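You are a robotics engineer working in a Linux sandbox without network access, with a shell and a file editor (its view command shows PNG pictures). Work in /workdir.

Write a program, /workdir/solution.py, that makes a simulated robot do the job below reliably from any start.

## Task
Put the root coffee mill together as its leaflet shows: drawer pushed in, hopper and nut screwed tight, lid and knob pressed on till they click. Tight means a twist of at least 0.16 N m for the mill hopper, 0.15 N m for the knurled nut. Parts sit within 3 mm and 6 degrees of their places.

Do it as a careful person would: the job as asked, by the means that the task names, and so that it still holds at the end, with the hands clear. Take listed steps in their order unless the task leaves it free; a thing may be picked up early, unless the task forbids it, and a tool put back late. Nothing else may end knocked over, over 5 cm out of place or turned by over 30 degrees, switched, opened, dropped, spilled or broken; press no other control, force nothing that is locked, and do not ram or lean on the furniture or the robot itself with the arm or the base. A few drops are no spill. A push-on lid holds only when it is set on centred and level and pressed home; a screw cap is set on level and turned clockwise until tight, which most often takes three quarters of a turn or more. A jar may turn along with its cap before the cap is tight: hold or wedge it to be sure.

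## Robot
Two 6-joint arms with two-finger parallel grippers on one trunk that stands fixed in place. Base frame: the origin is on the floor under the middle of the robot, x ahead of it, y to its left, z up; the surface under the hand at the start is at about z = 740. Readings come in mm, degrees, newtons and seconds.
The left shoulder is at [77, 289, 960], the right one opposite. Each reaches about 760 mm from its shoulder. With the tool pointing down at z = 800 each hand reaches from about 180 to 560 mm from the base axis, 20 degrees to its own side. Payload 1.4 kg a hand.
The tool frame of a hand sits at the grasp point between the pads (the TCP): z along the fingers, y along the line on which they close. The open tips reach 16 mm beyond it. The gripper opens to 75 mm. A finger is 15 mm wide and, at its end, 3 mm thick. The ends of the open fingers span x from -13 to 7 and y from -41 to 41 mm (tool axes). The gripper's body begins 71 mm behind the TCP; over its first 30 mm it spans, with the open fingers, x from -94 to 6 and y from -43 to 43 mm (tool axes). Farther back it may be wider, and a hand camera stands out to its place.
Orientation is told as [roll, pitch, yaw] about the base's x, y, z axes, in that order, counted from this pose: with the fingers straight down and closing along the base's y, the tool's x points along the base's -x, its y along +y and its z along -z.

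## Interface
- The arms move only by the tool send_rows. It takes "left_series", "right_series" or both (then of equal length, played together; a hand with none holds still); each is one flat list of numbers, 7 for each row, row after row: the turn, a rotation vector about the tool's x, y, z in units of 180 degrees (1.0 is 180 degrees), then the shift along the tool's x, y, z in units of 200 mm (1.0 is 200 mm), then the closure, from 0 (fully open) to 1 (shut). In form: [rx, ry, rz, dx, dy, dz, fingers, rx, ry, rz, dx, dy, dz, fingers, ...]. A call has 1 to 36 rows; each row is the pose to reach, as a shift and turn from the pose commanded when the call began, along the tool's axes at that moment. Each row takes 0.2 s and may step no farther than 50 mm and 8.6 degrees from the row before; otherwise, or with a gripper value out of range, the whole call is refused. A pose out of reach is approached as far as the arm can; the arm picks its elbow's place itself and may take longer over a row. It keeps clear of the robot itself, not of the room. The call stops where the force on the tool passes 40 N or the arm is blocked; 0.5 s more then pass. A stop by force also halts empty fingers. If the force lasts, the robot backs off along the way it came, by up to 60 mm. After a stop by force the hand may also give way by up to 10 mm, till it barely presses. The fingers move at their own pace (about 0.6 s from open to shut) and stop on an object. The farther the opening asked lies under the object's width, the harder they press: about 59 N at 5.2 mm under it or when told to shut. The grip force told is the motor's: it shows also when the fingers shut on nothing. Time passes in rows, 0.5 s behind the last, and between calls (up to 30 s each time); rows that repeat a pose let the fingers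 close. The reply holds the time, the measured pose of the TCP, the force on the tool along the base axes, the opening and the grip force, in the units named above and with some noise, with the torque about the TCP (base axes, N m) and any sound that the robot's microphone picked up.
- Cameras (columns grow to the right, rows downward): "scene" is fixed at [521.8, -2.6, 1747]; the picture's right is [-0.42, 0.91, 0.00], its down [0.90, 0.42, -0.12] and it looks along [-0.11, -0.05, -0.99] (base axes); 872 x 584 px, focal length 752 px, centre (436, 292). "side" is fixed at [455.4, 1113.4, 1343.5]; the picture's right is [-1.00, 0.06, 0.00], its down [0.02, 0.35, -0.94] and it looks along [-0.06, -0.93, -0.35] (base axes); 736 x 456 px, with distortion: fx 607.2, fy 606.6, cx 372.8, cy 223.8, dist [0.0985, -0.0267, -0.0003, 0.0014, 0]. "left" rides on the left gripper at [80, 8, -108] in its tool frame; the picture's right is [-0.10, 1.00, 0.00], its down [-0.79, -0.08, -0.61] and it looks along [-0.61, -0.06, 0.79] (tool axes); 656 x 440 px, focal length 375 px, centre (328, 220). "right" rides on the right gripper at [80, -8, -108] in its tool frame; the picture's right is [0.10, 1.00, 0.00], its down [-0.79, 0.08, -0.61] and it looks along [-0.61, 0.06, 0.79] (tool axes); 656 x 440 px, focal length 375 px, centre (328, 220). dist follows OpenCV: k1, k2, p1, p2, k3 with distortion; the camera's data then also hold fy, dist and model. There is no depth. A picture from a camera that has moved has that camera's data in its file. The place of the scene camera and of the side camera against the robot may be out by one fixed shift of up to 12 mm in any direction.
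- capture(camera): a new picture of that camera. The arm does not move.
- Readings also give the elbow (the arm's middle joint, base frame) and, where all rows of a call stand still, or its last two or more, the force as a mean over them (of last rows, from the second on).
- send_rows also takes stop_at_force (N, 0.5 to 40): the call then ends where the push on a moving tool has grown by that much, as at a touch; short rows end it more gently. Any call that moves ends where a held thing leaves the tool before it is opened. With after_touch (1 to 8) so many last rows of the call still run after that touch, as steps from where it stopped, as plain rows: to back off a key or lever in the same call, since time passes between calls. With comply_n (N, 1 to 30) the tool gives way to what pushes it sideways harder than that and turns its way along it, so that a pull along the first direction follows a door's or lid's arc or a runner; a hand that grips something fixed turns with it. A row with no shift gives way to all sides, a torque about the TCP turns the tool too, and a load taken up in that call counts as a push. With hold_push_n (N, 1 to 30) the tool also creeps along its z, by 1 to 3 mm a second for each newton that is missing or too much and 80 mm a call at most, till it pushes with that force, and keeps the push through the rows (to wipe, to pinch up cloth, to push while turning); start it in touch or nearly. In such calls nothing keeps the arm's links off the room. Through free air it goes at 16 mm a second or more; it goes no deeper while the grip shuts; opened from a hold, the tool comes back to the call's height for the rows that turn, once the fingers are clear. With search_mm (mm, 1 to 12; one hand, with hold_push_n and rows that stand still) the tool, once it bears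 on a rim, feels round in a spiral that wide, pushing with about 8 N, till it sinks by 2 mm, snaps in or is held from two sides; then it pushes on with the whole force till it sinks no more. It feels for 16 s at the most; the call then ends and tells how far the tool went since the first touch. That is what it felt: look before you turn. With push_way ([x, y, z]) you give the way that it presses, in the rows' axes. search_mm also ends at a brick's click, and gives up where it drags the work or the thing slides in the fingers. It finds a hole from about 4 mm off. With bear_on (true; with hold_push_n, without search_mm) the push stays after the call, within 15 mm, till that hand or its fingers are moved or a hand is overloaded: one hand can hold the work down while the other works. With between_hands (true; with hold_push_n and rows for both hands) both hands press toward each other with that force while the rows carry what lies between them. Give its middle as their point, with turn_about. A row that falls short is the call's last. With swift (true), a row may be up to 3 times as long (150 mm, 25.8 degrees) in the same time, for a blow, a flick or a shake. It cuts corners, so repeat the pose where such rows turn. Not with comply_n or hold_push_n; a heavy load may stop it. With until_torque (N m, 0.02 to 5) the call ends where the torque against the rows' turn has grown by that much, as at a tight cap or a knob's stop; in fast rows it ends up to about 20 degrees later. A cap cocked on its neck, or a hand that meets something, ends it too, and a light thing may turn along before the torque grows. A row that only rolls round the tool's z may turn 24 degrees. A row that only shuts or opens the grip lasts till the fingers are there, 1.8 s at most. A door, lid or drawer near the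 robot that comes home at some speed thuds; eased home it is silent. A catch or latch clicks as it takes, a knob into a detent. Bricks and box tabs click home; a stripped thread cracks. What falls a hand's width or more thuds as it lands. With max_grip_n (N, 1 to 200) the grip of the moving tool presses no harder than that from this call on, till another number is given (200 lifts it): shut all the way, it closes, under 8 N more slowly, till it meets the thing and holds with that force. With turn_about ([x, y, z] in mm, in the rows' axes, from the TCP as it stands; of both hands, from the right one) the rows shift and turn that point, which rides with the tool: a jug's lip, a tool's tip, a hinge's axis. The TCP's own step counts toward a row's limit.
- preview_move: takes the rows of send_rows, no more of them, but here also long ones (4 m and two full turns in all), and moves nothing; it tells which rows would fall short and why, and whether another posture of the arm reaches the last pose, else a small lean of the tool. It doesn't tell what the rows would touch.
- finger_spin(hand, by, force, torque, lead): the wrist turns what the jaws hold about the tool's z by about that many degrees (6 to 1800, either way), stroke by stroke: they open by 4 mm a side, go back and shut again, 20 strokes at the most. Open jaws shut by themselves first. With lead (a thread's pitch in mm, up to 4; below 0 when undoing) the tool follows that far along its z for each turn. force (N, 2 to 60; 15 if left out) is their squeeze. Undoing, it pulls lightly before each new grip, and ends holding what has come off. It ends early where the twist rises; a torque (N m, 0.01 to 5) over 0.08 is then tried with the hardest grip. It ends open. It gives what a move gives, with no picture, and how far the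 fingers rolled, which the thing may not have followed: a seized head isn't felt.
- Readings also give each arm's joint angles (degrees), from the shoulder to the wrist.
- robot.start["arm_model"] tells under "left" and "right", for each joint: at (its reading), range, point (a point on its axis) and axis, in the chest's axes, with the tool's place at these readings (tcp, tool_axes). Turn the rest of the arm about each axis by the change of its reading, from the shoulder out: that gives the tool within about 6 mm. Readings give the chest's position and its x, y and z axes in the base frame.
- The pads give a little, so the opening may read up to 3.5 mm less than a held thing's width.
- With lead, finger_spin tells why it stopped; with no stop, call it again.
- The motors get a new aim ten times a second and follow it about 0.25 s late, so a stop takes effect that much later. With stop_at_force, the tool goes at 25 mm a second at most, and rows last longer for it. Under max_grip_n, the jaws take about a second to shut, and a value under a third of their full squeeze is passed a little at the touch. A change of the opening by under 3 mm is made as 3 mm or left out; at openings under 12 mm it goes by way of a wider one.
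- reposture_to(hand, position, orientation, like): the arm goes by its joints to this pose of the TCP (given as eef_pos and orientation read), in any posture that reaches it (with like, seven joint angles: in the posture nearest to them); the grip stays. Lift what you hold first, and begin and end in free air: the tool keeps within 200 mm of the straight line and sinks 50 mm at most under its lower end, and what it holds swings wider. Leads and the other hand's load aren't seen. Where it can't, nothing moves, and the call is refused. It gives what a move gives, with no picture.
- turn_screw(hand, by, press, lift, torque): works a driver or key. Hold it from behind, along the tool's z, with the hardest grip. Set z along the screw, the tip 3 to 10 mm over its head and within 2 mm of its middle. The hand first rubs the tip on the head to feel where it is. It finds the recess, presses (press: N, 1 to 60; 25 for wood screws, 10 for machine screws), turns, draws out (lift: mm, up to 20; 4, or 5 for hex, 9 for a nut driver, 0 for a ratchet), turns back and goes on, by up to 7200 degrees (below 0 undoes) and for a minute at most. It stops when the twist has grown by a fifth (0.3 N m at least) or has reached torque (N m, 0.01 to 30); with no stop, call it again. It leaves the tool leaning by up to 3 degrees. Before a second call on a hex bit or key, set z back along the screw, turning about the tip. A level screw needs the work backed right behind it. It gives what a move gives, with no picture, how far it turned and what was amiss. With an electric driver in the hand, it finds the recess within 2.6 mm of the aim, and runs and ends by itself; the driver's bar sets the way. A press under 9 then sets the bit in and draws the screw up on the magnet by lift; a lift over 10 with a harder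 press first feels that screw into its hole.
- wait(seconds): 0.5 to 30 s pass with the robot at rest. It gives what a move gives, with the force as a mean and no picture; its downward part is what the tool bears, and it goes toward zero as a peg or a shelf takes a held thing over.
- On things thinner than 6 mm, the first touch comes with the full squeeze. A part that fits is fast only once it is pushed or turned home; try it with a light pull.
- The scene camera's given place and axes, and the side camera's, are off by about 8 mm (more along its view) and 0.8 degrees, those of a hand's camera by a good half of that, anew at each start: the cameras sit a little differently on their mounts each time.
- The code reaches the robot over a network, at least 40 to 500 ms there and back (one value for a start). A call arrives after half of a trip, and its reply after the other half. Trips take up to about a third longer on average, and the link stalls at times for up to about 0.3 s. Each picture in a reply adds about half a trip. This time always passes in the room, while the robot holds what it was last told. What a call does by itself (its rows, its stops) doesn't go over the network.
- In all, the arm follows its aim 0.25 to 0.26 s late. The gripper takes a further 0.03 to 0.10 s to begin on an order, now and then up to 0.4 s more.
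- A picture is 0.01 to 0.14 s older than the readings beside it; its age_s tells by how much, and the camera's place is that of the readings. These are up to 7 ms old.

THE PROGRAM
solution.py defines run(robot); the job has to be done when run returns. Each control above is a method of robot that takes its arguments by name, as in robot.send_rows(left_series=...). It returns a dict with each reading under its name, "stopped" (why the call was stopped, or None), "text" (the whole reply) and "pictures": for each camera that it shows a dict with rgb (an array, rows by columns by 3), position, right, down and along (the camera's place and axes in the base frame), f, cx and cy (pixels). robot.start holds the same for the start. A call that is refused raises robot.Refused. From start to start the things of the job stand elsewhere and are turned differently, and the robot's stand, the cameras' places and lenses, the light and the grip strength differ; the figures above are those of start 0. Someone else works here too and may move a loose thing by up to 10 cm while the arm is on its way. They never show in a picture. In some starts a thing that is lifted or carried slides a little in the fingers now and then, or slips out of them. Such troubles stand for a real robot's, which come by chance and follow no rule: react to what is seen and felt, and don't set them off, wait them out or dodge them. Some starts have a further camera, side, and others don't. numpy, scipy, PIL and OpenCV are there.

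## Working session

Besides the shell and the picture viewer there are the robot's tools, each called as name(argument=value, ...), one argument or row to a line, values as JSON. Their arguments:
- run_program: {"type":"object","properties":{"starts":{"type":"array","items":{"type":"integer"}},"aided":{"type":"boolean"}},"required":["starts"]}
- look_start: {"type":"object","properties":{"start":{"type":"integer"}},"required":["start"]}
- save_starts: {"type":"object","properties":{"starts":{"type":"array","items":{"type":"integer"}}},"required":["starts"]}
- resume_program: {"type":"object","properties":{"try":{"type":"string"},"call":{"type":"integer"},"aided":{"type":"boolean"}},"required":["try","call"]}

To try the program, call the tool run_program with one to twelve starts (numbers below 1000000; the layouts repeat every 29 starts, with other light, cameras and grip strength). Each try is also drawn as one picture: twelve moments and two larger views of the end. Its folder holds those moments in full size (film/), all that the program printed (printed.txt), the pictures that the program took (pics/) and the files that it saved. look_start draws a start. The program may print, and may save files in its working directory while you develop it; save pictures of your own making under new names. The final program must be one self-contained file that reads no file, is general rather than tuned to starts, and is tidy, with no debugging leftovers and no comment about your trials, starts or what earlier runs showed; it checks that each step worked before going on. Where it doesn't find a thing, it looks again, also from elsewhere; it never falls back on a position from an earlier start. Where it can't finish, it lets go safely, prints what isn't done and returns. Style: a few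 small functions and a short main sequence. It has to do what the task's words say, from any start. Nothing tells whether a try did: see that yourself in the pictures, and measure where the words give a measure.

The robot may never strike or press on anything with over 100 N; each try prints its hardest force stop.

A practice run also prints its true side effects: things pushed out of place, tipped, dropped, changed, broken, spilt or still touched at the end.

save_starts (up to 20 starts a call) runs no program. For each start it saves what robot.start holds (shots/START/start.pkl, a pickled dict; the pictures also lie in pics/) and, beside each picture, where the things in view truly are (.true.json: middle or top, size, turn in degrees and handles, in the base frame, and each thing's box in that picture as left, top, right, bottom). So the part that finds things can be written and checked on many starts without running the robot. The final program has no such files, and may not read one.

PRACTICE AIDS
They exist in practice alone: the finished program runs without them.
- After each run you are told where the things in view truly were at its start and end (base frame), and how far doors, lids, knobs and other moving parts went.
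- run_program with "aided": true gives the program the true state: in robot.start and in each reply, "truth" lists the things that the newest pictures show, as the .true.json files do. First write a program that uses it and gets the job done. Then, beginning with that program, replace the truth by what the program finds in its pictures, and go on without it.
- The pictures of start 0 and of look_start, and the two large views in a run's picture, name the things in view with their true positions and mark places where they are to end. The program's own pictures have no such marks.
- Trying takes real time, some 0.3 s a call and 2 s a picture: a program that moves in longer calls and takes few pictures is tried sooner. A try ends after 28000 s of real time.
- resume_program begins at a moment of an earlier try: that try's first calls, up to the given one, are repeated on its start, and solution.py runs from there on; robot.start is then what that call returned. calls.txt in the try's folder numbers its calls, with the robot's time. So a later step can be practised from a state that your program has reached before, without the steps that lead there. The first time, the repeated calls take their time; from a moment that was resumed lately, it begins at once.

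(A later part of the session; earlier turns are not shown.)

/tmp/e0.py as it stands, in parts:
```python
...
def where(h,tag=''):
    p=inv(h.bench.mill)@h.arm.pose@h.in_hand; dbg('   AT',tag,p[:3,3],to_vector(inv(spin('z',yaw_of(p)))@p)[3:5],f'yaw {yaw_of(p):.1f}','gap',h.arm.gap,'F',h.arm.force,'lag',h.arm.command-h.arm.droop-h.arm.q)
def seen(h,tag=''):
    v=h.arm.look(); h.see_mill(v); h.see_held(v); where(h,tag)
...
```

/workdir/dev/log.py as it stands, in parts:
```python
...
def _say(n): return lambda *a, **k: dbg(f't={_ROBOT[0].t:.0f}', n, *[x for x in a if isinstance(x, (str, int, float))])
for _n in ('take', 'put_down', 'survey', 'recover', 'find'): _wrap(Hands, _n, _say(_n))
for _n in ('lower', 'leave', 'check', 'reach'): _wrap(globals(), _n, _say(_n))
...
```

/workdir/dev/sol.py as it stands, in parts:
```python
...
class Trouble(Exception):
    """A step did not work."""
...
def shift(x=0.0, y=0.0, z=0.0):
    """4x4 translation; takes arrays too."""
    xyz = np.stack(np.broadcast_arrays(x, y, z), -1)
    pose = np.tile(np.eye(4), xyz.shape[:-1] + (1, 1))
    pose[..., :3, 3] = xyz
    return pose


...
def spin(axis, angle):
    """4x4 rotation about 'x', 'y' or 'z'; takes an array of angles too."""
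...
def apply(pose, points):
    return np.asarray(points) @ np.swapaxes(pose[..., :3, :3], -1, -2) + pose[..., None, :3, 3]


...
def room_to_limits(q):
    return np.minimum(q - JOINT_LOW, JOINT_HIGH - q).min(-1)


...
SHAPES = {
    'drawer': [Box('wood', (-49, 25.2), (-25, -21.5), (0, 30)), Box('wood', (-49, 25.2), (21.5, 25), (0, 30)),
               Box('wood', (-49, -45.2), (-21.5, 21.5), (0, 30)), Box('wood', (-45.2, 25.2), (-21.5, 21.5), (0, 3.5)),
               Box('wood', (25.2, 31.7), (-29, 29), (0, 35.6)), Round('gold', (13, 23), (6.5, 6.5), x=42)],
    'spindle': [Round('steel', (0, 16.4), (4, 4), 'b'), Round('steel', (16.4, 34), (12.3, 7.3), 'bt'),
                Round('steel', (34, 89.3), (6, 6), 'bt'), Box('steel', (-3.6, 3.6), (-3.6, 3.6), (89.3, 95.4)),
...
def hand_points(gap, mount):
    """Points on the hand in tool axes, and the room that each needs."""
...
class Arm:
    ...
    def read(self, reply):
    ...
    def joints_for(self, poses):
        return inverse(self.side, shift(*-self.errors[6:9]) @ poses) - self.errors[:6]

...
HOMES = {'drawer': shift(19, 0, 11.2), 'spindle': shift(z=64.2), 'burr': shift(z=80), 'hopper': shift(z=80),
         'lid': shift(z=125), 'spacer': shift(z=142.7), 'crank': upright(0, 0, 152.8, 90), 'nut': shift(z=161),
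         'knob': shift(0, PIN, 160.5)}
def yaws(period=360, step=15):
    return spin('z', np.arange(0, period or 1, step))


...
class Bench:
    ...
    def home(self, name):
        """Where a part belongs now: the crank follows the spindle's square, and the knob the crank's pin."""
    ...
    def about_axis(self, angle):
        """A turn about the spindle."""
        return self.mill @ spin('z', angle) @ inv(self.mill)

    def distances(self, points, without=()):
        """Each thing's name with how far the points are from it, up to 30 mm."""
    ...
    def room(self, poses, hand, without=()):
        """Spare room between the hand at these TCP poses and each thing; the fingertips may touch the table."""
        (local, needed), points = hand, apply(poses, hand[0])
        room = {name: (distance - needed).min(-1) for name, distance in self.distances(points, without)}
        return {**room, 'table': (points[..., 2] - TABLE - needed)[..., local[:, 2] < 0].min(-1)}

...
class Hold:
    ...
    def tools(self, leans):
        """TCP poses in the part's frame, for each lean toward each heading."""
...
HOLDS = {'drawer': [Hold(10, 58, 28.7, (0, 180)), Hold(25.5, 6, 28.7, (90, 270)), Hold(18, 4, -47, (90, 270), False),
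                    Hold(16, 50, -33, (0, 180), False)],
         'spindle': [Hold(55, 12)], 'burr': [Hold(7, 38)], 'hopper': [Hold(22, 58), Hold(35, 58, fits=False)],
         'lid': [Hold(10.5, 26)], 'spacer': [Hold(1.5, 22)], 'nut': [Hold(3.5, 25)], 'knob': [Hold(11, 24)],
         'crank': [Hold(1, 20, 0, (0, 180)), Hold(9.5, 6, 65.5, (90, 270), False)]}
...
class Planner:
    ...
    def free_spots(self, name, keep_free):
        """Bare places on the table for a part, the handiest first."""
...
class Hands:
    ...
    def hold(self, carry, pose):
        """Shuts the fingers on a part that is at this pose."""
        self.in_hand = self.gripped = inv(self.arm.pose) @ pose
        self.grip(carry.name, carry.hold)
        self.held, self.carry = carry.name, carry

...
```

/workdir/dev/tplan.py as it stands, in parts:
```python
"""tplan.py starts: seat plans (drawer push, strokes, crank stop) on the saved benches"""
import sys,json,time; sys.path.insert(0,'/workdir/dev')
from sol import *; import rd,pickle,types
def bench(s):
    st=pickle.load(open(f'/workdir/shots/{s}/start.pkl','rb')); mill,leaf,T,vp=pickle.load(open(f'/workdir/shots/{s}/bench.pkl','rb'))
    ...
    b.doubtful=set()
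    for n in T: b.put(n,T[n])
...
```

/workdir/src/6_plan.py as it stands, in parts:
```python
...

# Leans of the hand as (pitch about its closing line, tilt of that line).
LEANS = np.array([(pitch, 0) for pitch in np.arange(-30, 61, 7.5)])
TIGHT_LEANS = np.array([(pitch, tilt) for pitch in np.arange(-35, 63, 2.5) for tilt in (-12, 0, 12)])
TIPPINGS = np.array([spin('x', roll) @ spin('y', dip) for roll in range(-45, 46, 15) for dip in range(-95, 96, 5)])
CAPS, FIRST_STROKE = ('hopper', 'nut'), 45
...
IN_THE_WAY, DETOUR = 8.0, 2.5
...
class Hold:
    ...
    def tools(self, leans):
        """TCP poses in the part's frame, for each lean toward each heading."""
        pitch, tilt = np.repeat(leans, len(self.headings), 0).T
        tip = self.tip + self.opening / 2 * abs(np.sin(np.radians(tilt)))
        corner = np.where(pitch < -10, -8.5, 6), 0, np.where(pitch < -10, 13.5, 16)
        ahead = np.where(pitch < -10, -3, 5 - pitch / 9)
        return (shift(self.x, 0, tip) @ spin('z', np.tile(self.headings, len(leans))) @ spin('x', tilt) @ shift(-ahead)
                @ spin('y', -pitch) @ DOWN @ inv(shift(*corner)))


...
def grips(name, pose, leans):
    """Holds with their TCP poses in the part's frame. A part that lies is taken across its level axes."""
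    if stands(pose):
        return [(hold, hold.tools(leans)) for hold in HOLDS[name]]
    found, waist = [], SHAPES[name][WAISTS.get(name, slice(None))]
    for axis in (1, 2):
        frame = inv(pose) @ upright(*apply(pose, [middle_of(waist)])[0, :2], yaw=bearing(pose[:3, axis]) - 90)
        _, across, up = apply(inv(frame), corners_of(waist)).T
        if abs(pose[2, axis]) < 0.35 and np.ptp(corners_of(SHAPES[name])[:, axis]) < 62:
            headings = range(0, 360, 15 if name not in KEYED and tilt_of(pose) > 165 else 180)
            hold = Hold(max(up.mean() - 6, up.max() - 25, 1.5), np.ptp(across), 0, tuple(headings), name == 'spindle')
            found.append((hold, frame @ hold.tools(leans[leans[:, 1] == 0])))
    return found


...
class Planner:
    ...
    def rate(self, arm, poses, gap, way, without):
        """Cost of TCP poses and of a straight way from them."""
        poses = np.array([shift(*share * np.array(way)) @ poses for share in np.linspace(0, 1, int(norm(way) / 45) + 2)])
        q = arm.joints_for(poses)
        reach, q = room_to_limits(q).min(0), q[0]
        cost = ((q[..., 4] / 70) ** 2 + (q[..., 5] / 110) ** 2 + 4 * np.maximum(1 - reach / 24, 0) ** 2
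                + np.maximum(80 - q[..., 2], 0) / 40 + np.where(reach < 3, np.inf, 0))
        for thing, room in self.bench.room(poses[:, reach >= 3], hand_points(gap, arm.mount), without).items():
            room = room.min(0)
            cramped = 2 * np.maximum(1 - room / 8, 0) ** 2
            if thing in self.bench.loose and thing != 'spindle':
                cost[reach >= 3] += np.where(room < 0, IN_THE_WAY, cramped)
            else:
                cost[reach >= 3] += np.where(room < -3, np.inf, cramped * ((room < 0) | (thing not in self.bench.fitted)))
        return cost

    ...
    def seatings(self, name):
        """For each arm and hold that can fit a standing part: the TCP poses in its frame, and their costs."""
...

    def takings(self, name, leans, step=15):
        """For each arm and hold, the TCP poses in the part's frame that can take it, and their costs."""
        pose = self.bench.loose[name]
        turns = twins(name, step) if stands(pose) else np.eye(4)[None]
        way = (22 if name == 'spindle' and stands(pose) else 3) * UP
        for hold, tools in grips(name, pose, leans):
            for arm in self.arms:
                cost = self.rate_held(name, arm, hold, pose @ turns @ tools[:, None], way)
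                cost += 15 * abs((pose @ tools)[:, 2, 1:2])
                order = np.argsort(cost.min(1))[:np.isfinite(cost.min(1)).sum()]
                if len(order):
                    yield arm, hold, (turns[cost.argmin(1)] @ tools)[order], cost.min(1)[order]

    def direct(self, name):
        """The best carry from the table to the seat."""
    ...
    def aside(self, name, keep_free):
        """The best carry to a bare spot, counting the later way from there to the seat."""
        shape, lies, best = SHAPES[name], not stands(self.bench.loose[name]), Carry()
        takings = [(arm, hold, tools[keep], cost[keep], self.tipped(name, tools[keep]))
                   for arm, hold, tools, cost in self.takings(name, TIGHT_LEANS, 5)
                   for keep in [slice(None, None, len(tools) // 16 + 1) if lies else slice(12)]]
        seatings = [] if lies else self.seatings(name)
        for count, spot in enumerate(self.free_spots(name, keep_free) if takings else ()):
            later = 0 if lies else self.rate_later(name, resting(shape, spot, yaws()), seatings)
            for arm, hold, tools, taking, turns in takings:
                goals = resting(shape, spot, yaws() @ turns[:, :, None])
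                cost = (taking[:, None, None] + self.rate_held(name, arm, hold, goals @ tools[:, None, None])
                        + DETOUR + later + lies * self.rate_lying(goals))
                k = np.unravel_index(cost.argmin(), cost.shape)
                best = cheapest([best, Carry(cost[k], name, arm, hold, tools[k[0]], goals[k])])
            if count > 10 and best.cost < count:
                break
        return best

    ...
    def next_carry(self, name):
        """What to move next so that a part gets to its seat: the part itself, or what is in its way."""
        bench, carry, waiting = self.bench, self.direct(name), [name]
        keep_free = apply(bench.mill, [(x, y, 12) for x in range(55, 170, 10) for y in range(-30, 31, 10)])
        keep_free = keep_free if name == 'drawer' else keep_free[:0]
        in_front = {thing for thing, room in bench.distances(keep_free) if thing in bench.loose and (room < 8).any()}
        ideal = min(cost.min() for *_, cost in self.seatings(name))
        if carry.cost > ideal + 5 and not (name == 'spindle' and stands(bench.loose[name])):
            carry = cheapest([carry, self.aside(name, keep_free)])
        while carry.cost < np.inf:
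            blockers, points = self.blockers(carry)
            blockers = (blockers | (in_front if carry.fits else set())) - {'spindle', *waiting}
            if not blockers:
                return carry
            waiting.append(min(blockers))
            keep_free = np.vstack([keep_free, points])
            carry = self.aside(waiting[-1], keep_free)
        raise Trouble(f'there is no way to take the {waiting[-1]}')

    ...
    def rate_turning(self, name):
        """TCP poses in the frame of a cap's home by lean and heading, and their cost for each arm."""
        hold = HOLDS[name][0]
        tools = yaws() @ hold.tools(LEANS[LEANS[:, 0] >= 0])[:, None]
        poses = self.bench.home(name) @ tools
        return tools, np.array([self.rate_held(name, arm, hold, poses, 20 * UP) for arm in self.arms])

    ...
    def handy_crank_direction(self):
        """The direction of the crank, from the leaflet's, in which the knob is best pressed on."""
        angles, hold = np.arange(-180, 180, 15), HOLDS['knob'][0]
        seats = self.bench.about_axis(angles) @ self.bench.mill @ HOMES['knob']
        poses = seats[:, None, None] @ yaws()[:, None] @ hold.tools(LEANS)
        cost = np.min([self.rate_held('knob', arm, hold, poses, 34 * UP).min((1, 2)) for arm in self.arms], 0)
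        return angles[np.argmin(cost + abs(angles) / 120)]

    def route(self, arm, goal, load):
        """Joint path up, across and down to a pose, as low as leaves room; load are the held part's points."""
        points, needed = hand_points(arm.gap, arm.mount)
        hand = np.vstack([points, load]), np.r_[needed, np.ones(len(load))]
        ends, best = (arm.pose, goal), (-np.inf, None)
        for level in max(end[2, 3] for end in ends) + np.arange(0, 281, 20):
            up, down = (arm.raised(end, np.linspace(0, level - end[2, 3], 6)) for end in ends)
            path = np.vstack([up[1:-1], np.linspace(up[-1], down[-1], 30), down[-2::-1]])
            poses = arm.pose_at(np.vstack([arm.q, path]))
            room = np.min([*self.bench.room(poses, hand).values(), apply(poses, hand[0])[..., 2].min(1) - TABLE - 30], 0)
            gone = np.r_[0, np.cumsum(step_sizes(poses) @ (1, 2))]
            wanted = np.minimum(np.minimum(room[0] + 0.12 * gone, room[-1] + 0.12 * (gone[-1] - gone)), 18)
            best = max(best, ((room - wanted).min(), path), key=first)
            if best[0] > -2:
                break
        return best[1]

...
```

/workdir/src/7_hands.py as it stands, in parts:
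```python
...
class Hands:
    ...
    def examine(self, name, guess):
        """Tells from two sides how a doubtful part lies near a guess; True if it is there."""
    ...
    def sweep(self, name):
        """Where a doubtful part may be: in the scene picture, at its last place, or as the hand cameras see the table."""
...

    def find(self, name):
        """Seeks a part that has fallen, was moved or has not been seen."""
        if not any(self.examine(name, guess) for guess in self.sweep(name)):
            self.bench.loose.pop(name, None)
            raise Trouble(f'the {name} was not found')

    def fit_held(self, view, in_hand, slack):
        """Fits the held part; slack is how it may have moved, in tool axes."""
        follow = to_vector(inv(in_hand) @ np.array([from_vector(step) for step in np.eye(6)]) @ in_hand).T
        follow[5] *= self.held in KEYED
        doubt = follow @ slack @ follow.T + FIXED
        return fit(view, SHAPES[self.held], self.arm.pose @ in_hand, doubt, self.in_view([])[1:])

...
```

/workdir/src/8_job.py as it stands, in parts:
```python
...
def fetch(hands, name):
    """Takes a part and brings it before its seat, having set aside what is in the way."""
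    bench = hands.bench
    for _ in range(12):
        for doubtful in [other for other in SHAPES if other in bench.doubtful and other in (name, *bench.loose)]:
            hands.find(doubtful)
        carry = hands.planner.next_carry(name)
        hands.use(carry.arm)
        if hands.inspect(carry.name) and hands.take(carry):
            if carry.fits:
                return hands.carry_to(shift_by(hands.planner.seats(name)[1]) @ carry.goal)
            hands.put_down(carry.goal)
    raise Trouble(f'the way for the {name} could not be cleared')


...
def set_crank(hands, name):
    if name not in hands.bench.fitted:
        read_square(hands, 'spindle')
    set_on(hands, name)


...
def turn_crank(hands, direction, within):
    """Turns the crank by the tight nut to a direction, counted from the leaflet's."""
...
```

```bash
cd /workdir/dev; export OMP_NUM_THREADS=1; timeout 550 python3 dry.py $(seq 0 2 28) > /tmp/d0.txt 2>&1 & timeout 550 python3 dry.py $(seq 1 2 27) > /tmp/d1.txt 2>&1; wait; sort -n /tmp/d0.txt /tmp/d1.txt
```

```text
 0 492,-112,135 | lid~ r0 c3 e80 | dir 0 | knob l45 c4 e65 17s
 1 527,20,180 | cran~ r13 c6 e79 | hopp r38 c5 e36 | dir -15 | knob l38 c3 e64 11s
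 2 528,18,180 | draw~ l18 c6 e65 | lid~ l3 c4 e83 | dir -15 | knob r30 c2 e69 11s
 3 527,-148,135 | nut~ r5 c4 e82 | dir 0 | knob r23 c1 e71 11s
 5 529,-145,135 | lid~ r8 c4 e82 | nut~ l55 c22 e34 | dir 0 | knob r15 c1 e73 17s
 6 493,-111,135 | draw~ l53 c9 e50 | dir 0 | knob r38 c3 e59 9s
 7 566,-113,135 | !!there is no way to take the spacer | cran~ l10 c5 e77 | dir 0 | knob r23 c1 e70 12s
 8 529,-75,135 | draw~ l8 c4 e77 | cran~ l13 c5 e71 | dir 0 | knob l45 c4 e66 13s
 9 526,-76,135 | lid~ r8 c4 e81 | nut~ r3 c5 e51 | dir 0 | knob l45 c4 e67 15s
10 427,321,180 | dir 0 | knob l15 c0 e82 6s
11 428,369,180 | dir 0 | knob l15 c0 e94 6s
12 527,19,180 | draw~ r0 c5 e83 | dir -15 | knob r30 c2 e70 11s
13 531,-77,135 | dir 0 | knob~ r53 c14 e55 | knob r23 c1 e78 11s
14 563,-110,135 | draw~ r40 c8 e46 | nut l53 c8 e36 | dir 0 | knob r23 c1 e70 12s
15 527,321,180 | hopp~ l0 c3 e93 | nut~ l0 c3 e100 | dir -15 | knob l30 c2 e50 14s
16 494,-111,135 | draw l15 c6 e36 | burr~ r53 c11 e40 | dir 0 | knob r23 c2 e48 12s
17 427,419,180 | lid~ l0 c3 e96 | spac~ l3 c3 e83 | dir 0 | knob l15 c1 e55 11s
18 530,-148,135 | draw~ l30 c7 e49 | burr~ r13 c5 e77 | hopp~ r63 c13 e36 | dir 0 | knob r23 c1 e80 15s
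19 527,320,180 | lid~ l5 c3 e110 | dir -15 | knob l23 c1 e80 8s
20 492,-112,135 | knob~ r0 c3 e83 | nut r53 c8 e35 | dir 0 | knob r15 c0 e83 20s
21 493,-111,135 | dir 0 | knob r15 c0 e82 10s
22 577,-31,180 | cran~ r0 c6 e83 | knob~ r20 c6 e76 | dir -30 | knob r30 c2 e64 14s
23 492,-113,135 | dir 0 | knob r23 c1 e59 8s
24 458,-145,135 | dir 0 | knob r15 c0 e96 10s
25 455,-145,135 | draw~ l20 c5 e54 | burr~ r0 c4 e87 | spac~ r0 c3 e81 | dir 0 | knob r30 c2 e58 22s
26 494,-111,135 | nut~ r13 c4 e74 | dir 0 | knob l45 c4 e65 15s
27 459,-148,135 | cran~ l5 c4 e80 | dir 0 | knob l45 c4 e61 12s
28 527,-147,135 | draw~ r58 c17 e34 | knob~ r5 c3 e75 | cran~ r0 c4 e96 | dir 0 | knob r15 c1 e74 17s
```

```bash
cd /workdir/dev; export OMP_NUM_THREADS=1; cat > /tmp/l7.py <<'EOF'
import sys; sys.path.insert(0,'/workdir/dev')
from tplan import *
np.set_printoptions(precision=1,suppress=True)
b,P=bench(7)
for n in list(SHAPES)[:5]: del b.loose[n]; b.fitted[n]=b.home(n)
pose=b.loose['spacer']; print(pose[:3,3],(inv(b.mill)@pose)[:3,3]); hold=HOLDS['spacer'][0]
L=np.array([(p,t) for p in np.arange(-35,70,2.5) for t in (-24,-18,-12,0,12,18,24)])
T=pose@yaws(360,5)@hold.tools(L)[:,None]
for arm in P.arms:
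    r=room_to_limits(arm.joints_for(T)); ok=np.argwhere(r>0); R=b.room(T[r>0],hand_points(hold.opening,arm.mount),['spacer']); names=[k for k in R if k not in b.loose]
    m=np.array([R[k] for k in names]); 
    for i in np.argsort(-m.min(0))[:8]: print(arm.side,L[ok[i,0]],5*ok[i,1],'reach',r[r>0][i].round(1),names[m[:,i].argmin()],m[:,i].min().round(1))
EOF
python3 /tmp/l7.py; ls ../shots/7/pics
```

```text
[ 672. -116.  740.] [-77.3 -72.6   0. ]
left [62.5 24. ] 350 reach 2.0 table -17.5
left [62.5 24. ] 345 reach 4.5 table -17.5
left [62.5 24. ] 340 reach 4.6 table -17.5
left [62.5 24. ] 335 reach 2.2 table -17.5
left [ 62.5 -24. ] 30 reach 2.6 table -24.1
left [ 62.5 -24. ] 25 reach 4.7 table -24.1
left [ 62.5 -24. ] 20 reach 4.4 table -24.1
left [ 62.5 -24. ] 15 reach 1.5 table -24.1
right [52.5 24. ] 80 reach 10.9 mill 1.3
right [52.5 18. ] 85 reach 8.1 mill 0.4
right [45. 24.] 70 reach 7.1 mill -0.7
right [45. 24.] 65 reach 18.5 mill -0.7
right [47.5 24. ] 75 reach 3.6 mill -1.5
right [42.5 24. ] 60 reach 18.8 mill -2.3
right [42.5 24. ] 65 reach 8.7 mill -2.3
right [45. 24.] 60 reach 26.1 mill -2.7
000_left.json
000_left.png
000_left.true.json
000_right.json
000_right.png
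000_right.true.json
000_scene.json
000_scene.png
000_scene.true.json
000_side.json
000_side.png
000_side.true.json
```

View /workdir/shots/7/pics/000_scene.png

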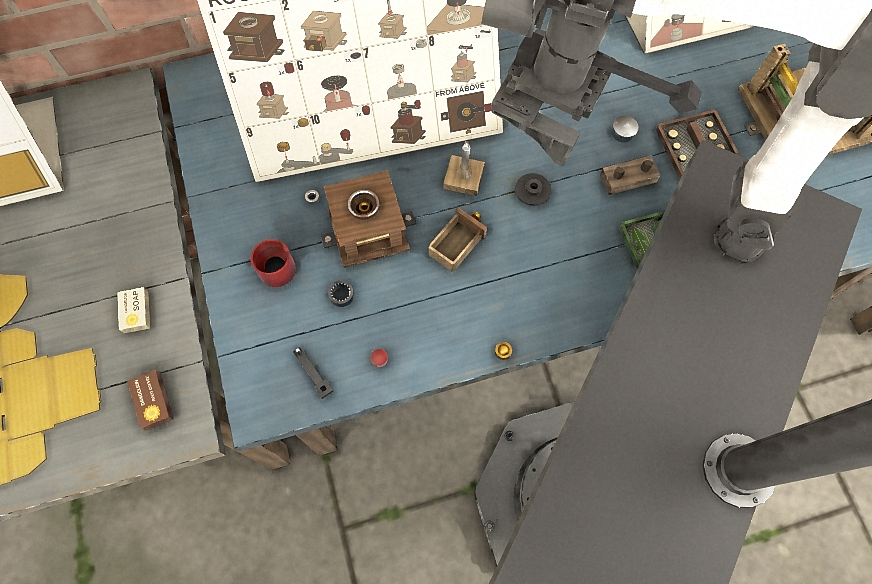

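```bash
cd /workdir/dev; export OMP_NUM_THREADS=1; cat >> /tmp/l7.py <<'EOF'
print()
arm=P.arms[1]
for tilt in (0,6,12):
  for gap in (36,30):
    L=np.array([(p,tilt) for p in np.arange(20,70,2.5)]); T=pose@yaws(360,2.5)@hold.tools(L)[:,None]
    r=room_to_limits(arm.joints_for(T)); ok=np.argwhere(r>0); H=hand_points(gap,arm.mount); R=b.room(T[r>0],H,['spacer']); names=[k for k in R if k not in b.loose]; m=np.array([R[k] for k in names])
    for i in np.argsort(-m.min(0))[:3]:
        t=T[r>0][i]; d=dict(b.distances(apply(t,H[0])))['mill']-H[1]
        print(gap,L[ok[i,0]],2.5*ok[i,1],'q',arm.joints_for(t),names[m[:,i].argmin()],m[:,i].min().round(1),H[0][d.argmin()],'table',R['table'][i].round(1))
EOF
python3 /tmp/l7.py | tail -18
```

```text
36 [50.  0.] 92.5 q [  9.9  73.6  48.8  17.8  33.2 -33.3] mill -4.2 [-10.7  45.  -71. ] table 9.1
36 [37.5  0. ] 70.0 q [ 14.7  77.5  35.6  30.8  11.  -14.7] mill -5.0 [  6.  42. -52.] table 14.8
36 [37.5  0. ] 55.0 q [16.6 75.1 40.6 26.8  0.9 -1.1] mill -5.4 [  60.    0. -114.] table 14.8
30 [50.  0.] 92.5 q [  9.9  73.6  48.8  17.8  33.2 -33.3] mill -4.2 [-10.7  45.  -71. ] table 9.1
30 [37.5  0. ] 65.0 q [ 15.3  76.2  38.4  28.6   7.7 -10.1] mill -5.4 [  60.    0. -114.] table 14.8
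30 [37.5  0. ] 62.5 q [15.6 75.8 39.3 27.9  6.  -7.9] mill -5.4 [  60.    0. -114.] table 14.8
36 [45.  6.] 87.5 q [ 10.1  82.3  27.8  35.   31.  -27.9] mill -3.4 [-18.5  42.  -52. ] table 12.5
36 [55.  6.] 87.5 q [  8.5  71.8  55.8   7.5  36.3 -23.4] mill -4.9 [-10.7  45.  -71. ] table -3.2
36 [45.  6.] 80.0 q [ 11.   75.2  43.   23.3  26.  -20.3] mill -5.1 [  6.  45. -71.] table 12.5
30 [45.  6.] 87.5 q [ 10.1  82.3  27.8  35.   31.  -27.9] mill -3.0 [-10.7  45.  -71. ] table 12.8
30 [55.  6.] 87.5 q [  8.5  71.8  55.8   7.5  36.3 -23.4] mill -4.9 [-10.7  45.  -71. ] table -3.2
30 [45.  6.] 77.5 q [ 11.3  73.7  46.1  20.5  24.2 -17.9] mill -5.1 [  6.  45. -71.] table 12.8
36 [52.5 12. ] 87.5 q [  7.7  78.   40.8  21.4  39.2 -22.1] mill -1.3 [-10.7  45.  -71. ] table 3.6
36 [50. 12.] 87.5 q [  8.1  81.7  31.6  29.6  38.  -23.6] mill -2.2 [  6.  45. -71.] table 10.0
36 [50. 12.] 82.5 q [  8.6  76.1  43.7  19.9  34.5 -18.3] mill -2.9 [  6.  45. -71.] table 10.0
30 [52.5 12. ] 87.5 q [  7.7  78.   40.8  21.4  39.2 -22.1] mill -1.3 [-10.7  45.  -71. ] table 3.6
30 [50. 12.] 87.5 q [  8.1  81.7  31.6  29.6  38.  -23.6] mill -2.2 [  6.  45. -71.] table 10.0
30 [50. 12.] 82.5 q [  8.6  76.1  43.7  19.9  34.5 -18.3] mill -2.9 [  6.  45. -71.] table 10.0
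```

```bash
cd /workdir; python3 - <<'EOF'
p='/workdir/src/6_plan.py'; s=open(p).read()
s=s.replace('''# Leans of the hand as (pitch about its closing line, tilt of that line).
LEANS = np.array([(pitch, 0) for pitch in np.arange(-30, 61, 7.5)])
TIGHT_LEANS = np.array([(pitch, tilt) for pitch in np.arange(-35, 63, 2.5) for tilt in (-12, 0, 12)])
''','''LEANS, FINE_LEANS = np.arange(-30, 61, 7.5), np.arange(-35, 63, 2.5)    # of the hand, about its closing line
''')
s=s.replace("""        pitch, tilt = np.repeat(leans, len(self.headings), 0).T
        tip = self.tip + self.opening / 2 * abs(np.sin(np.radians(tilt)))
""","""        pitch = np.repeat(leans, len(self.headings))
""")
s=s.replace("""        return (shift(self.x, 0, tip) @ spin('z', np.tile(self.headings, len(leans))) @ spin('x', tilt) @ shift(-ahead)
""","""        return (shift(self.x, 0, self.tip) @ spin('z', np.tile(self.headings, len(leans))) @ shift(-ahead)
""")
s=s.replace("hold.tools(leans[leans[:, 1] == 0])","hold.tools(leans)").replace("LEANS[LEANS[:, 0] >= 0]","LEANS[LEANS >= 0]").replace("TIGHT_LEANS, 5)","FINE_LEANS, 2.5)")
s=s.replace("""                cost += 15 * abs((pose @ tools)[:, 2, 1:2])
""","")
s=s.replace("""                cost[reach >= 3] += np.where(room < -3, np.inf, cramped * ((room < 0) | (thing not in self.bench.fitted)))
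""","""                cramped *= (room < 0) | (thing not in self.bench.fitted)
                cost[reach >= 3] += np.where(room < -6, np.inf, cramped + 3 * np.maximum(-2 - room, 0))
""")
s=s.replace("""        ideal = min(cost.min() for *_, cost in self.seatings(name))
        if carry.cost > ideal + 5 and not""","""        if carry.cost > self.after_detour(name) and not""")
s=s.replace('''    def takings(self, name''','''    def after_detour(self, name):
        """About what fitting a part costs if it is first set down at a handy place."""
        return min(cost.min() for *_, cost in self.seatings(name)) + 2 * DETOUR

    def takings(self, name''')
a=s.index("        angles, hold = np.arange(-180"); b=s.index("    def route(")
s=s[:a]+'''        bench, crank, costs = self.bench, self.bench.fitted['crank'], {}
        for angle in range(-180, 180, 15):
            bench.fitted['crank'] = bench.about_axis(angle) @ bench.mill @ HOMES['crank']
            costs[angle] = min(self.direct('knob').cost, self.after_detour('knob')) + abs(angle) / 150
        bench.fitted['crank'] = crank
        return min(costs, key=costs.get)

'''+s[b:]
open(p,'w').write(s)
p='/workdir/src/8_job.py'; s=open(p).read()
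s=s.replace('''    bench = hands.bench
    for _ in range(12):
        for doubtful in [other for other in SHAPES if other in bench.doubtful and other in (name, *bench.loose)]:
            hands.find(doubtful)
''','''    for _ in range(12):
        hands.clear_doubts(name)
''')
s=s.replace('''    if name not in hands.bench.fitted:
        turn_crank(''','''    if name not in hands.bench.fitted:
        hands.clear_doubts(name)
        turn_crank(''')
open(p,'w').write(s)
p='/workdir/src/7_hands.py'; s=open(p).read()
a=s.index("    def find(self, name):"); b=s.index("    def fit_held")
s=s[:a]+'''    def clear_doubts(self, needed):
        """Seeks the parts that have fallen or were moved, and the needed one if it has not been seen."""
        bench = self.bench
        for name in sorted(bench.doubtful & {needed, *bench.loose}):
            if not any(self.examine(name, guess) for guess in self.sweep(name)):
                del bench.loose[name]
        if needed in bench.doubtful:
            raise Trouble(f'the {needed} was not found')

'''+s[b:]
s=s.replace("                del bench.loose[name]\n        if needed","                bench.loose.pop(name, None)\n        if needed")
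open(p,'w').write(s)
p='/workdir/dev/log.py'; s=open(p).read()
s=s.replace(", 'find')",")")
open(p,'w').write(s)
EOF
dev/build.sh dev/log.py; cd dev;  export OMP_NUM_THREADS=1; timeout 550 python3 dry.py $(seq 0 2 28) > /tmp/d0.txt 2>&1 & timeout 550 python3 dry.py $(seq 1 2 27) > /tmp/d1.txt 2>&1; wait; sort -n /tmp/d0.txt /tmp/d1.txt
```

```text
 0 492,-112,135 | lid~ r0 c3 e80 | dir -60 | knob l30 c2 e59 17s
 1 527,20,180 | cran~ r13 c6 e79 | hopp r38 c5 e36 | dir -90 | knob l30 c2 e68 12s
 2 528,18,180 | draw~ l18 c6 e65 | lid~ l3 c4 e83 | dir -45 | knob r23 c1 e60 14s
 3 527,-148,135 | nut~ r5 c4 e82 | dir 0 | knob r23 c1 e71 12s
 5 529,-145,135 | lid~ r8 c4 e82 | nut~ r28 c20 e31 | dir -15 | knob r15 c1 e76 18s
 6 493,-111,135 | draw~ l53 c9 e50 | dir 0 | knob r38 c3 e59 11s
 7 566,-113,135 | !!there is no way to take the spacer | cran~ l10 c5 e77 | dir 0 | knob r23 c1 e70 15s
 8 529,-75,135 | draw~ l8 c4 e77 | cran~ l13 c5 e71 | dir -60 | knob l30 c2 e58 15s
 9 526,-76,135 | lid~ r8 c4 e81 | nut~ r3 c5 e50 | dir -60 | knob l30 c2 e59 16s
10 427,321,180 | dir 0 | knob l15 c0 e82 10s
11 428,369,180 | dir 0 | knob l15 c0 e94 9s
12 527,19,180 | draw~ r0 c5 e83 | dir -45 | knob r23 c1 e60 16s
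13 531,-77,135 | dir 0 | knob~ r40 c20 e39 | knob r23 c1 e78 14s
14 563,-110,135 | draw~ r40 c8 e46 | nut l53 c8 e36 | dir 0 | knob r23 c1 e70 15s
15 527,321,180 | hopp~ l0 c3 e93 | nut~ l0 c3 e100 | dir 0 | knob l30 c2 e50 13s
16 494,-111,135 | draw l15 c6 e36 | burr~ r53 c11 e40 | dir 0 | knob r23 c2 e48 14s
17 427,419,180 | lid~ l0 c3 e96 | spac~ l0 c3 e107 | dir 0 | knob l15 c1 e55 11s
18 530,-148,135 | draw~ l30 c7 e49 | burr~ r13 c5 e77 | hopp~ r63 c13 e37 | dir 0 | knob r23 c1 e80 17s
19 527,320,180 | lid~ l5 c3 e114 | dir -45 | knob l15 c0 e79 9s
20 492,-112,135 | knob~ r0 c3 e83 | nut r53 c8 e35 | dir 0 | knob r15 c0 e83 21s
21 493,-111,135 | dir 0 | knob r15 c0 e82 14s
22 577,-31,180 | cran~ r0 c6 e83 | knob~ r20 c6 e76 | dir -30 | knob r30 c2 e64 15s
23 492,-113,135 | dir 0 | knob r23 c1 e59 11s
24 458,-145,135 | dir 0 | knob r15 c0 e96 12s
25 455,-145,135 | draw~ l20 c5 e54 | burr~ r0 c4 e87 | spac~ r0 c3 e81 | dir 0 | knob r30 c2 e58 22s
26 494,-111,135 | nut~ r13 c4 e74 | dir -60 | knob l38 c3 e52 14s
27 459,-148,135 | cran~ l5 c4 e80 | dir -75 | knob l30 c2 e60 14s
28 527,-147,135 | draw~ l35 c7 e47 | knob~ r10 c3 e81 | cran~ r0 c4 e109 | dir 0 | knob r15 c1 e74 18s
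```

```bash
cd /workdir/dev; export OMP_NUM_THREADS=1; cat > /tmp/l7.py <<'EOF'
import sys; sys.path.insert(0,'/workdir/dev')
from tplan import *
np.set_printoptions(precision=1,suppress=True)
pit=lambda T:np.degrees(np.arctan2(-T[2,0],-T[2,2]))
for s,name in ((7,'spacer'),(5,'nut'),(13,'knob'),(18,'hopper')):
    b,P=bench(s)
    for n in list(SHAPES)[:list(SHAPES).index(name)]: del b.loose[n]; b.fitted[n]=b.home(n)
    pose=b.loose[name]; print(s,name,pose[:3,3],(inv(b.mill)@pose)[:3,3],len(P.free_spots(name,np.zeros((0,3)))))
    for arm,hold,tools,cost in P.takings(name,FINE_LEANS,2.5):
        for t,c in list(zip(tools,cost))[:3]:
            R=b.room(pose@t,hand_points(hold.opening,arm.mount),[name]); print('  ',arm.side,hold.tip,round(pit(t)),round(c,1),arm.joints_for(pose@t),{k:round(float(v),1) for k,v in R.items() if v<6})
EOF
python3 /tmp/l7.py
```

```text
7 spacer [ 672. -116.  740.] [-77.3 -72.6   0. ] 50
5 nut [ 618. -115.  740.] [-41.1 -84.1   0. ] 49
   left 3.5 55 14.0 [-31.9  84.7  30.4  13.5 -23.1  17.3] {'mill': 0.2, 'table': -2.7}
   right 3.5 28 11.2 [ 15.9  74.8  36.4  46.   15.8 -32.8] {'hopper': 3.9, 'mill': -3.3}
   right 3.5 30 16.4 [ 20.2  67.8  51.6  32.7 -11.4  20.4] {'hopper': 2.1, 'mill': -5.2}
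   right 3.5 25 19.8 [ 19.9  77.6  30.3  49.7 -11.4  25.6] {'mill': -5.2}
13 knob [618. -87. 740.] [-68.4 -54.8   0. ] 39
   right 11 40 14.8 [ 14.4  74.   39.4  43.   33.3 -51.5] {'mill': -4.2}
   right 11 50 15.2 [ 13.   62.5  68.8  11.2  35.9 -37.4] {'hopper': 4.1, 'mill': -4.4}
   right 11 43 16.0 [ 14.2  68.4  52.2  31.   33.  -45.2] {'mill': -4.8}
18 hopper [754. -90. 740.] [-117.5 -199.2    0. ] 37
   right 22 60 14.9 [17.1 84.6 30.8  4.5 -1.4  0.8] {'spindle': 1.9, 'mill': -3.0, 'table': 1.2}
   right 35 63 5.8 [14.8 81.  37.3 -0.4  9.4 -5. ] {'mill': 4.7}
   right 35 60 7.0 [17.1 82.8 31.6  5.6 -1.4  0.8] {'spindle': 3.7, 'mill': 4.0}
```

```bash
cd /workdir; python3 - <<'EOF'
p='/workdir/src/6_plan.py'; s=open(p).read()
s=s.replace('''LEANS, FINE_LEANS = np.arange(-30, 61, 7.5), np.arange(-35, 63, 2.5)    # of the hand, about its closing line
''','''# Leans of the hand as (pitch about its closing line, tilt of that line).
LEANS = np.array([(pitch, 0) for pitch in np.arange(-30, 61, 7.5)])
FINE_LEANS = np.array([(pitch, tilt) for pitch in np.arange(-35, 63, 2.5) for tilt in (-12, 0, 12)])
''')
s=s.replace("""        pitch = np.repeat(leans, len(self.headings))
""","""        pitch, tilt = np.repeat(leans, len(self.headings), 0).T
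        tip = self.tip + self.width / 2 * abs(np.sin(np.radians(tilt)))
""")
s=s.replace("""        return (shift(self.x, 0, self.tip) @ spin('z', np.tile(self.headings, len(leans))) @ shift(-ahead)
""","""        return (shift(self.x, 0, tip) @ spin('z', np.tile(self.headings, len(leans))) @ spin('x', tilt) @ shift(-ahead)
""")
s=s.replace("frame @ hold.tools(leans)","frame @ hold.tools(leans[leans[:, 1] == 0])").replace("LEANS[LEANS >= 0]","LEANS[LEANS[:, 0] >= 0]").replace("FINE_LEANS, 2.5)","FINE_LEANS, 4)")
s=s.replace("""pose @ turns @ tools[:, None], way)
""","""pose @ turns @ tools[:, None], way)
                cost += 15 * abs((pose @ tools)[:, 2, 1:2])
""")
open(p,'w').write(s)
EOF
dev/build.sh dev/log.py; cd dev; sed -i 's/FINE_LEANS,2.5/FINE_LEANS,4/; s/round(pit(t)),/round(pit(t)),round(t[2,1]*58),/' /tmp/l7.py; OMP_NUM_THREADS=1 python3 /tmp/l7.py; OMP_NUM_THREADS=1 python3 dry.py 7 5 13
```

```text
7 spacer [ 672. -116.  740.] [-77.3 -72.6   0. ] 50
   right 1.5 53 12 13.3 [  7.7  78.7  39.6  22.2  39.5 -22.7] {'mill': -0.8, 'leaflet': 0.0, 'table': 2.1}
   right 1.5 50 12 13.8 [  8.1  82.7  29.8  30.7  38.3 -24.2] {'mill': -0.8, 'leaflet': 2.8}
   right 1.5 55 12 26.7 [  7.3  76.3  46.4  15.   40.7 -21.1] {'mill': -1.0, 'leaflet': -1.5, 'table': -5.0}
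5 nut [ 618. -115.  740.] [-41.1 -84.1   0. ] 49
   left 3.5 55 0 13.9 [-32.2  83.5  33.   11.7 -21.7  16.2] {'mill': -1.1, 'table': -2.7}
   left 3.5 55 -12 15.8 [-31.6  82.4  35.8   8.4 -19.4  -0.7] {'mill': 1.5, 'table': -2.7}
   left 3.5 53 -12 18.3 [-33.1  81.4  36.3   9.8 -12.   -6. ] {'mill': -3.8, 'table': 4.4}
   right 3.5 28 0 11.4 [ 15.9  75.2  35.5  46.7  16.2 -33.9] {'hopper': 3.2, 'mill': -3.3}
   right 3.5 30 12 16.0 [ 13.   75.2  36.6  43.9  21.6 -16.1] {'mill': -3.7}
   right 3.5 30 0 16.4 [ 20.2  67.8  51.6  32.7 -11.4  20.4] {'hopper': 2.1, 'mill': -5.2}
13 knob [618. -87. 740.] [-68.4 -54.8   0. ] 39
   right 11 53 12 8.2 [ 10.5  68.8  56.6  21.1  44.4 -31.6] {'mill': 0.7}
   right 11 50 12 8.3 [ 10.9  70.4  51.7  26.9  42.8 -33.1] {'mill': 0.4}
   right 11 48 12 8.6 [ 11.4  72.5  46.   33.   41.2 -34.4] {'mill': -0.1}
18 hopper [754. -90. 740.] [-117.5 -199.2    0. ] 37
   right 22 60 -12 8.9 [ 17.7  82.3  35.1   1.9   0.4 -14. ] {'spindle': 4.6}
   right 22 60 12 9.5 [16.8 82.1 35.5  1.8 -4.3 16.2] {'spindle': 3.9, 'mill': 4.0, 'table': 5.0}
   right 22 63 -12 10.1 [ 14.7  81.2  39.3  -2.6  14.4 -20.9] {'table': 0.3}
   right 35 63 0 6.0 [14.1 82.1 34.9  1.3 13.2 -7. ] {}
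   right 35 60 0 7.1 [16.8 82.8 31.7  5.6  0.2 -0.1] {'mill': 3.4}
   right 35 63 12 7.7 [17.  78.3 42.3 -3.7 -5.2 16.1] {'spindle': 4.4}
 7 566,-113,135 | spac~ r50 c20 e30 | cran~ l10 c5 e77 | dir 0 | knob r23 c1 e70 16s
 5 529,-145,135 | lid~ r8 c4 e82 | nut~ r28 c20 e31 | dir -15 | knob r15 c1 e76 20s
13 531,-77,135 | dir 0 | knob~ r50 c14 e52 | knob r23 c1 e78 13s
```

run_program(
  starts=[2,7],
)

```text
start 2: the program crashed; ended at 365 s after 102 calls; force stops 0; side effects: none; picture: runs/031_start2/film.png
truly, at the start (base frame, mm): mill drawer middle [594.0, 237.0, 758.0], turned 114.0 degrees; burr spindle middle [535.0, -161.0, 794.0], turned -94.0 degrees; ring burr middle [461.0, 129.0, 748.0], turned 80.0 degrees; spacer ring middle [599.0, -144.0, 744.0], turned -40.0 degrees; mill crank middle [433.0, -212.0, 753.0], turned 153.0 degrees; mill hopper middle [379.0, 152.0, 765.0], turned 7.0 degrees; hopper lid middle [359.0, 22.0, 749.0], turned 76.0 degrees; knurled nut middle [571.0, 118.0, 748.0], turned 138.0 degrees; crank knob middle [390.0, -68.0, 754.0], turned 150.0 degrees; root coffee carton middle [347.0, 390.0, 750.0], turned 7.0 degrees; yellow mailer right front ear middle [322.0, 571.0, 741.0], turned to -0.0 degrees (shut 90.0, open 0.0); yellow mailer right inner wall middle [405.0, 494.0, 741.0], turned to 0.0 degrees (shut 90.0, open 0.0); yellow mailer right wall top middle [405.0, 527.0, 741.0], turned to 0.0 degrees (shut 90.0, open 0.0); yellow mailer right outer wall middle [405.0, 561.0, 741.0], turned to -0.0 degrees (shut 90.0, open 0.0); yellow mailer front wall middle [321.0, 690.0, 741.0], turned to 0.0 degrees (shut 90.0, open 0.0); wrapped soap middle [492.0, 395.0, 749.0], turned -5.0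 degrees
truly, at the end (base frame, mm): mill drawer middle [508.0, 20.0, 770.0], turned -90.0 degrees; burr spindle middle [535.0, -161.0, 794.0], turned -94.0 degrees; ring burr middle [461.0, 129.0, 748.0], turned 80.0 degrees; spacer ring middle [599.0, -144.0, 744.0], turned -40.0 degrees; mill crank middle [433.0, -212.0, 753.0], turned 153.0 degrees; mill hopper middle [379.0, 152.0, 765.0], turned 7.0 degrees; hopper lid middle [293.0, 51.0, 749.0], turned 76.0 degrees; knurled nut middle [571.0, 118.0, 748.0], turned 138.0 degrees; crank knob middle [390.0, -68.0, 754.0], turned 150.0 degrees; spindle block middle [535.0, -161.0, 748.0], turned -94.0 degrees; roof peg middle [497.0, -391.0, 760.0], turned -90.0 degrees; peg block middle [497.0, -415.0, 751.0], turned -90.0 degrees; roof peg middle [497.0, -439.0, 760.0], turned -90.0 degrees; vent cowl middle [582.0, -440.0, 755.0], turned -90.0 degrees; leaf drying tray middle [362.0, -420.0, 751.0], turned -90.0 degrees; coffee mill leaflet middle [797.0, 30.0, 873.0], turned -89.0 degrees
truly, parts that move: yellow mailer right front ear turns from 90 (shut) to 0 (open) degrees: -0 at the start, -0 to -0 on the way, -0 at the end; yellow mailer right inner wall turns from 90 (shut) to 0 (open) degrees: 0 at the start, 0 to 0 on the way, 0 at the end; yellow mailer right wall top turns from 90 (shut) to 0 (open) degrees: 0 at the start, 0 to 0 on the way, 0 at the end; yellow mailer right outer wall turns from 90 (shut) to 0 (open) degrees: -0 at the start, -0 to -0 on the way, -0 at the end; yellow mailer front wall turns from 90 (shut) to 0 (open) degrees: 0 at the start, 0 to 0 on the way, 0 at the end; yellow mailer right back ear turns from 90 (shut) to 0 (open) degrees: 0 at the start, 0 to 0 on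 the way, 0 at the end; yellow mailer right lid wing turns from 90 (shut) to 0 (open) degrees: 0 at the start, 0 to 0 on the way, 0 at the end
Traceback (most recent call last):
  File "solution.py", line 2061, in run
    try: return _run(_Log(robot))
                ~~~~^^^^^^^^^^^^^
  File "solution.py", line 1969, in run
    while left and attempt(hands, *left[0]):
                   ~~~~~~~^^^^^^^^^^^^^^^^^
  File "solution.py", line 2024, in traced
    r = fn(*a, **k)
  File "solution.py", line 1949, in attempt
    step(hands, name)
    ~~~~^^^^^^^^^^^^^
  File "solution.py", line 1741, in set_on
    bring(hands, name)
    ~~~~~^^^^^^^^^^^^^
  File "solution.py", line 1736, in bring
    fetch(hands, name)
    ~~~~~^^^^^^^^^^^^^
  File "solution.py", line 1636, in fetch
    if hands.inspect(carry.name) and hands.take(carry):
       ~~~~~~~~~~~~~^^^^^^^^^^^^
  File "solution.py", line 2024, in traced
    r = fn(*a, **k)
  File "solution.py", line 1443, in inspect
    seen = self.see_part(name, self.look_at(centre(name, before) * (1, 1, 0) + (TABLE + 12) * UP, 190, [name]), 40)
  File "solution.py", line 1423, in see_part
    others = self.in_view([name] + ['block'] * in_block)
                                   ~~~~~~~~~~^~~~~~~~~~
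TypeError: can't multiply sequence by non-int of type 'numpy.bool'

start 7: the program crashed; ended at 207 s after 66 calls; force stops 0; side effects: none; picture: runs/031_start7/film.png
truly, at the start (base frame, mm): mill drawer middle [427.0, -162.0, 758.0], turned -10.0 degrees; burr spindle middle [474.0, -268.0, 794.0], turned -166.0 degrees; ring burr middle [543.0, 6.0, 748.0], turned -86.0 degrees; spacer ring middle [672.0, -116.0, 744.0], turned -37.0 degrees; mill crank middle [518.0, 131.0, 753.0], turned -25.0 degrees; mill hopper middle [654.0, 17.0, 765.0], turned -94.0 degrees; hopper lid middle [363.0, -300.0, 749.0], turned -169.0 degrees; knurled nut middle [284.0, -32.0, 748.0], turned -166.0 degrees; crank knob middle [439.0, 67.0, 754.0], turned 171.0 degrees; roof peg middle [252.0, -380.0, 760.0], turned -135.0 degrees; spindle block middle [474.0, -268.0, 748.0], turned -166.0 degrees; peg block middle [235.0, -397.0, 751.0], turned -135.0 degrees; roof peg middle [218.0, -414.0, 760.0], turned -135.0 degrees; leaf drying tray middle [136.0, -305.0, 751.0], turned -135.0 degrees; vent cowl middle [277.0, -475.0, 755.0], turned -135.0 degrees; coffee mill leaflet middle [676.0, -308.0, 873.0], turned -138.0 degrees
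truly, at the end (base frame, mm): mill drawer middle [551.0, -97.0, 770.0], turned -135.0 degrees; burr spindle middle [474.0, -268.0, 794.0], turned -166.0 degrees; ring burr middle [543.0, 6.0, 748.0], turned -86.0 degrees; spacer ring middle [672.0, -116.0, 744.0], turned -37.0 degrees; mill crank middle [518.0, 131.0, 753.0], turned -25.0 degrees; mill hopper middle [654.0, 17.0, 765.0], turned -94.0 degrees; hopper lid middle [363.0, -300.0, 749.0], turned -169.0 degrees; knurled nut middle [284.0, -32.0, 748.0], turned -166.0 degrees; crank knob middle [439.0, 67.0, 754.0], turned 171.0 degrees; spindle block middle [474.0, -268.0, 748.0], turned -166.0 degrees; coffee mill leaflet middle [676.0, -308.0, 873.0], turned -138.0 degrees; roof peg middle [252.0, -380.0, 760.0], turned -135.0 degrees; peg block middle [235.0, -397.0, 751.0], turned -135.0 degrees; vent cowl middle [277.0, -475.0, 755.0], turned -135.0 degrees; roof peg middle [218.0, -414.0, 760.0], turned -135.0 degrees; leaf drying tray middle [136.0, -305.0, 751.0], turned -135.0 degrees
Traceback (most recent call last):
  File "solution.py", line 2061, in run
    try: return _run(_Log(robot))
                ~~~~^^^^^^^^^^^^^
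  File "solution.py", line 1969, in run
    while left and attempt(hands, *left[0]):
                   ~~~~~~~^^^^^^^^^^^^^^^^^
  File "solution.py", line 2024, in traced
    r = fn(*a, **k)
  File "solution.py", line 1949, in attempt
    step(hands, name)
    ~~~~^^^^^^^^^^^^^
  File "solution.py", line 1741, in set_on
    bring(hands, name)
    ~~~~~^^^^^^^^^^^^^
  File "solution.py", line 1736, in bring
    fetch(hands, name)
    ~~~~~^^^^^^^^^^^^^
  File "solution.py", line 1636, in fetch
    if hands.inspect(carry.name) and hands.take(carry):
       ~~~~~~~~~~~~~^^^^^^^^^^^^
  File "solution.py", line 2024, in traced
    r = fn(*a, **k)
  File "solution.py", line 1443, in inspect
    seen = self.see_part(name, self.look_at(centre(name, before) * (1, 1, 0) + (TABLE + 12) * UP, 190, [name]), 40)
  File "solution.py", line 1423, in see_part
    others = self.in_view([name] + ['block'] * in_block)
                                   ~~~~~~~~~~^~~~~~~~~~
TypeError: can't multiply sequence by non-int of type 'numpy.bool'
```

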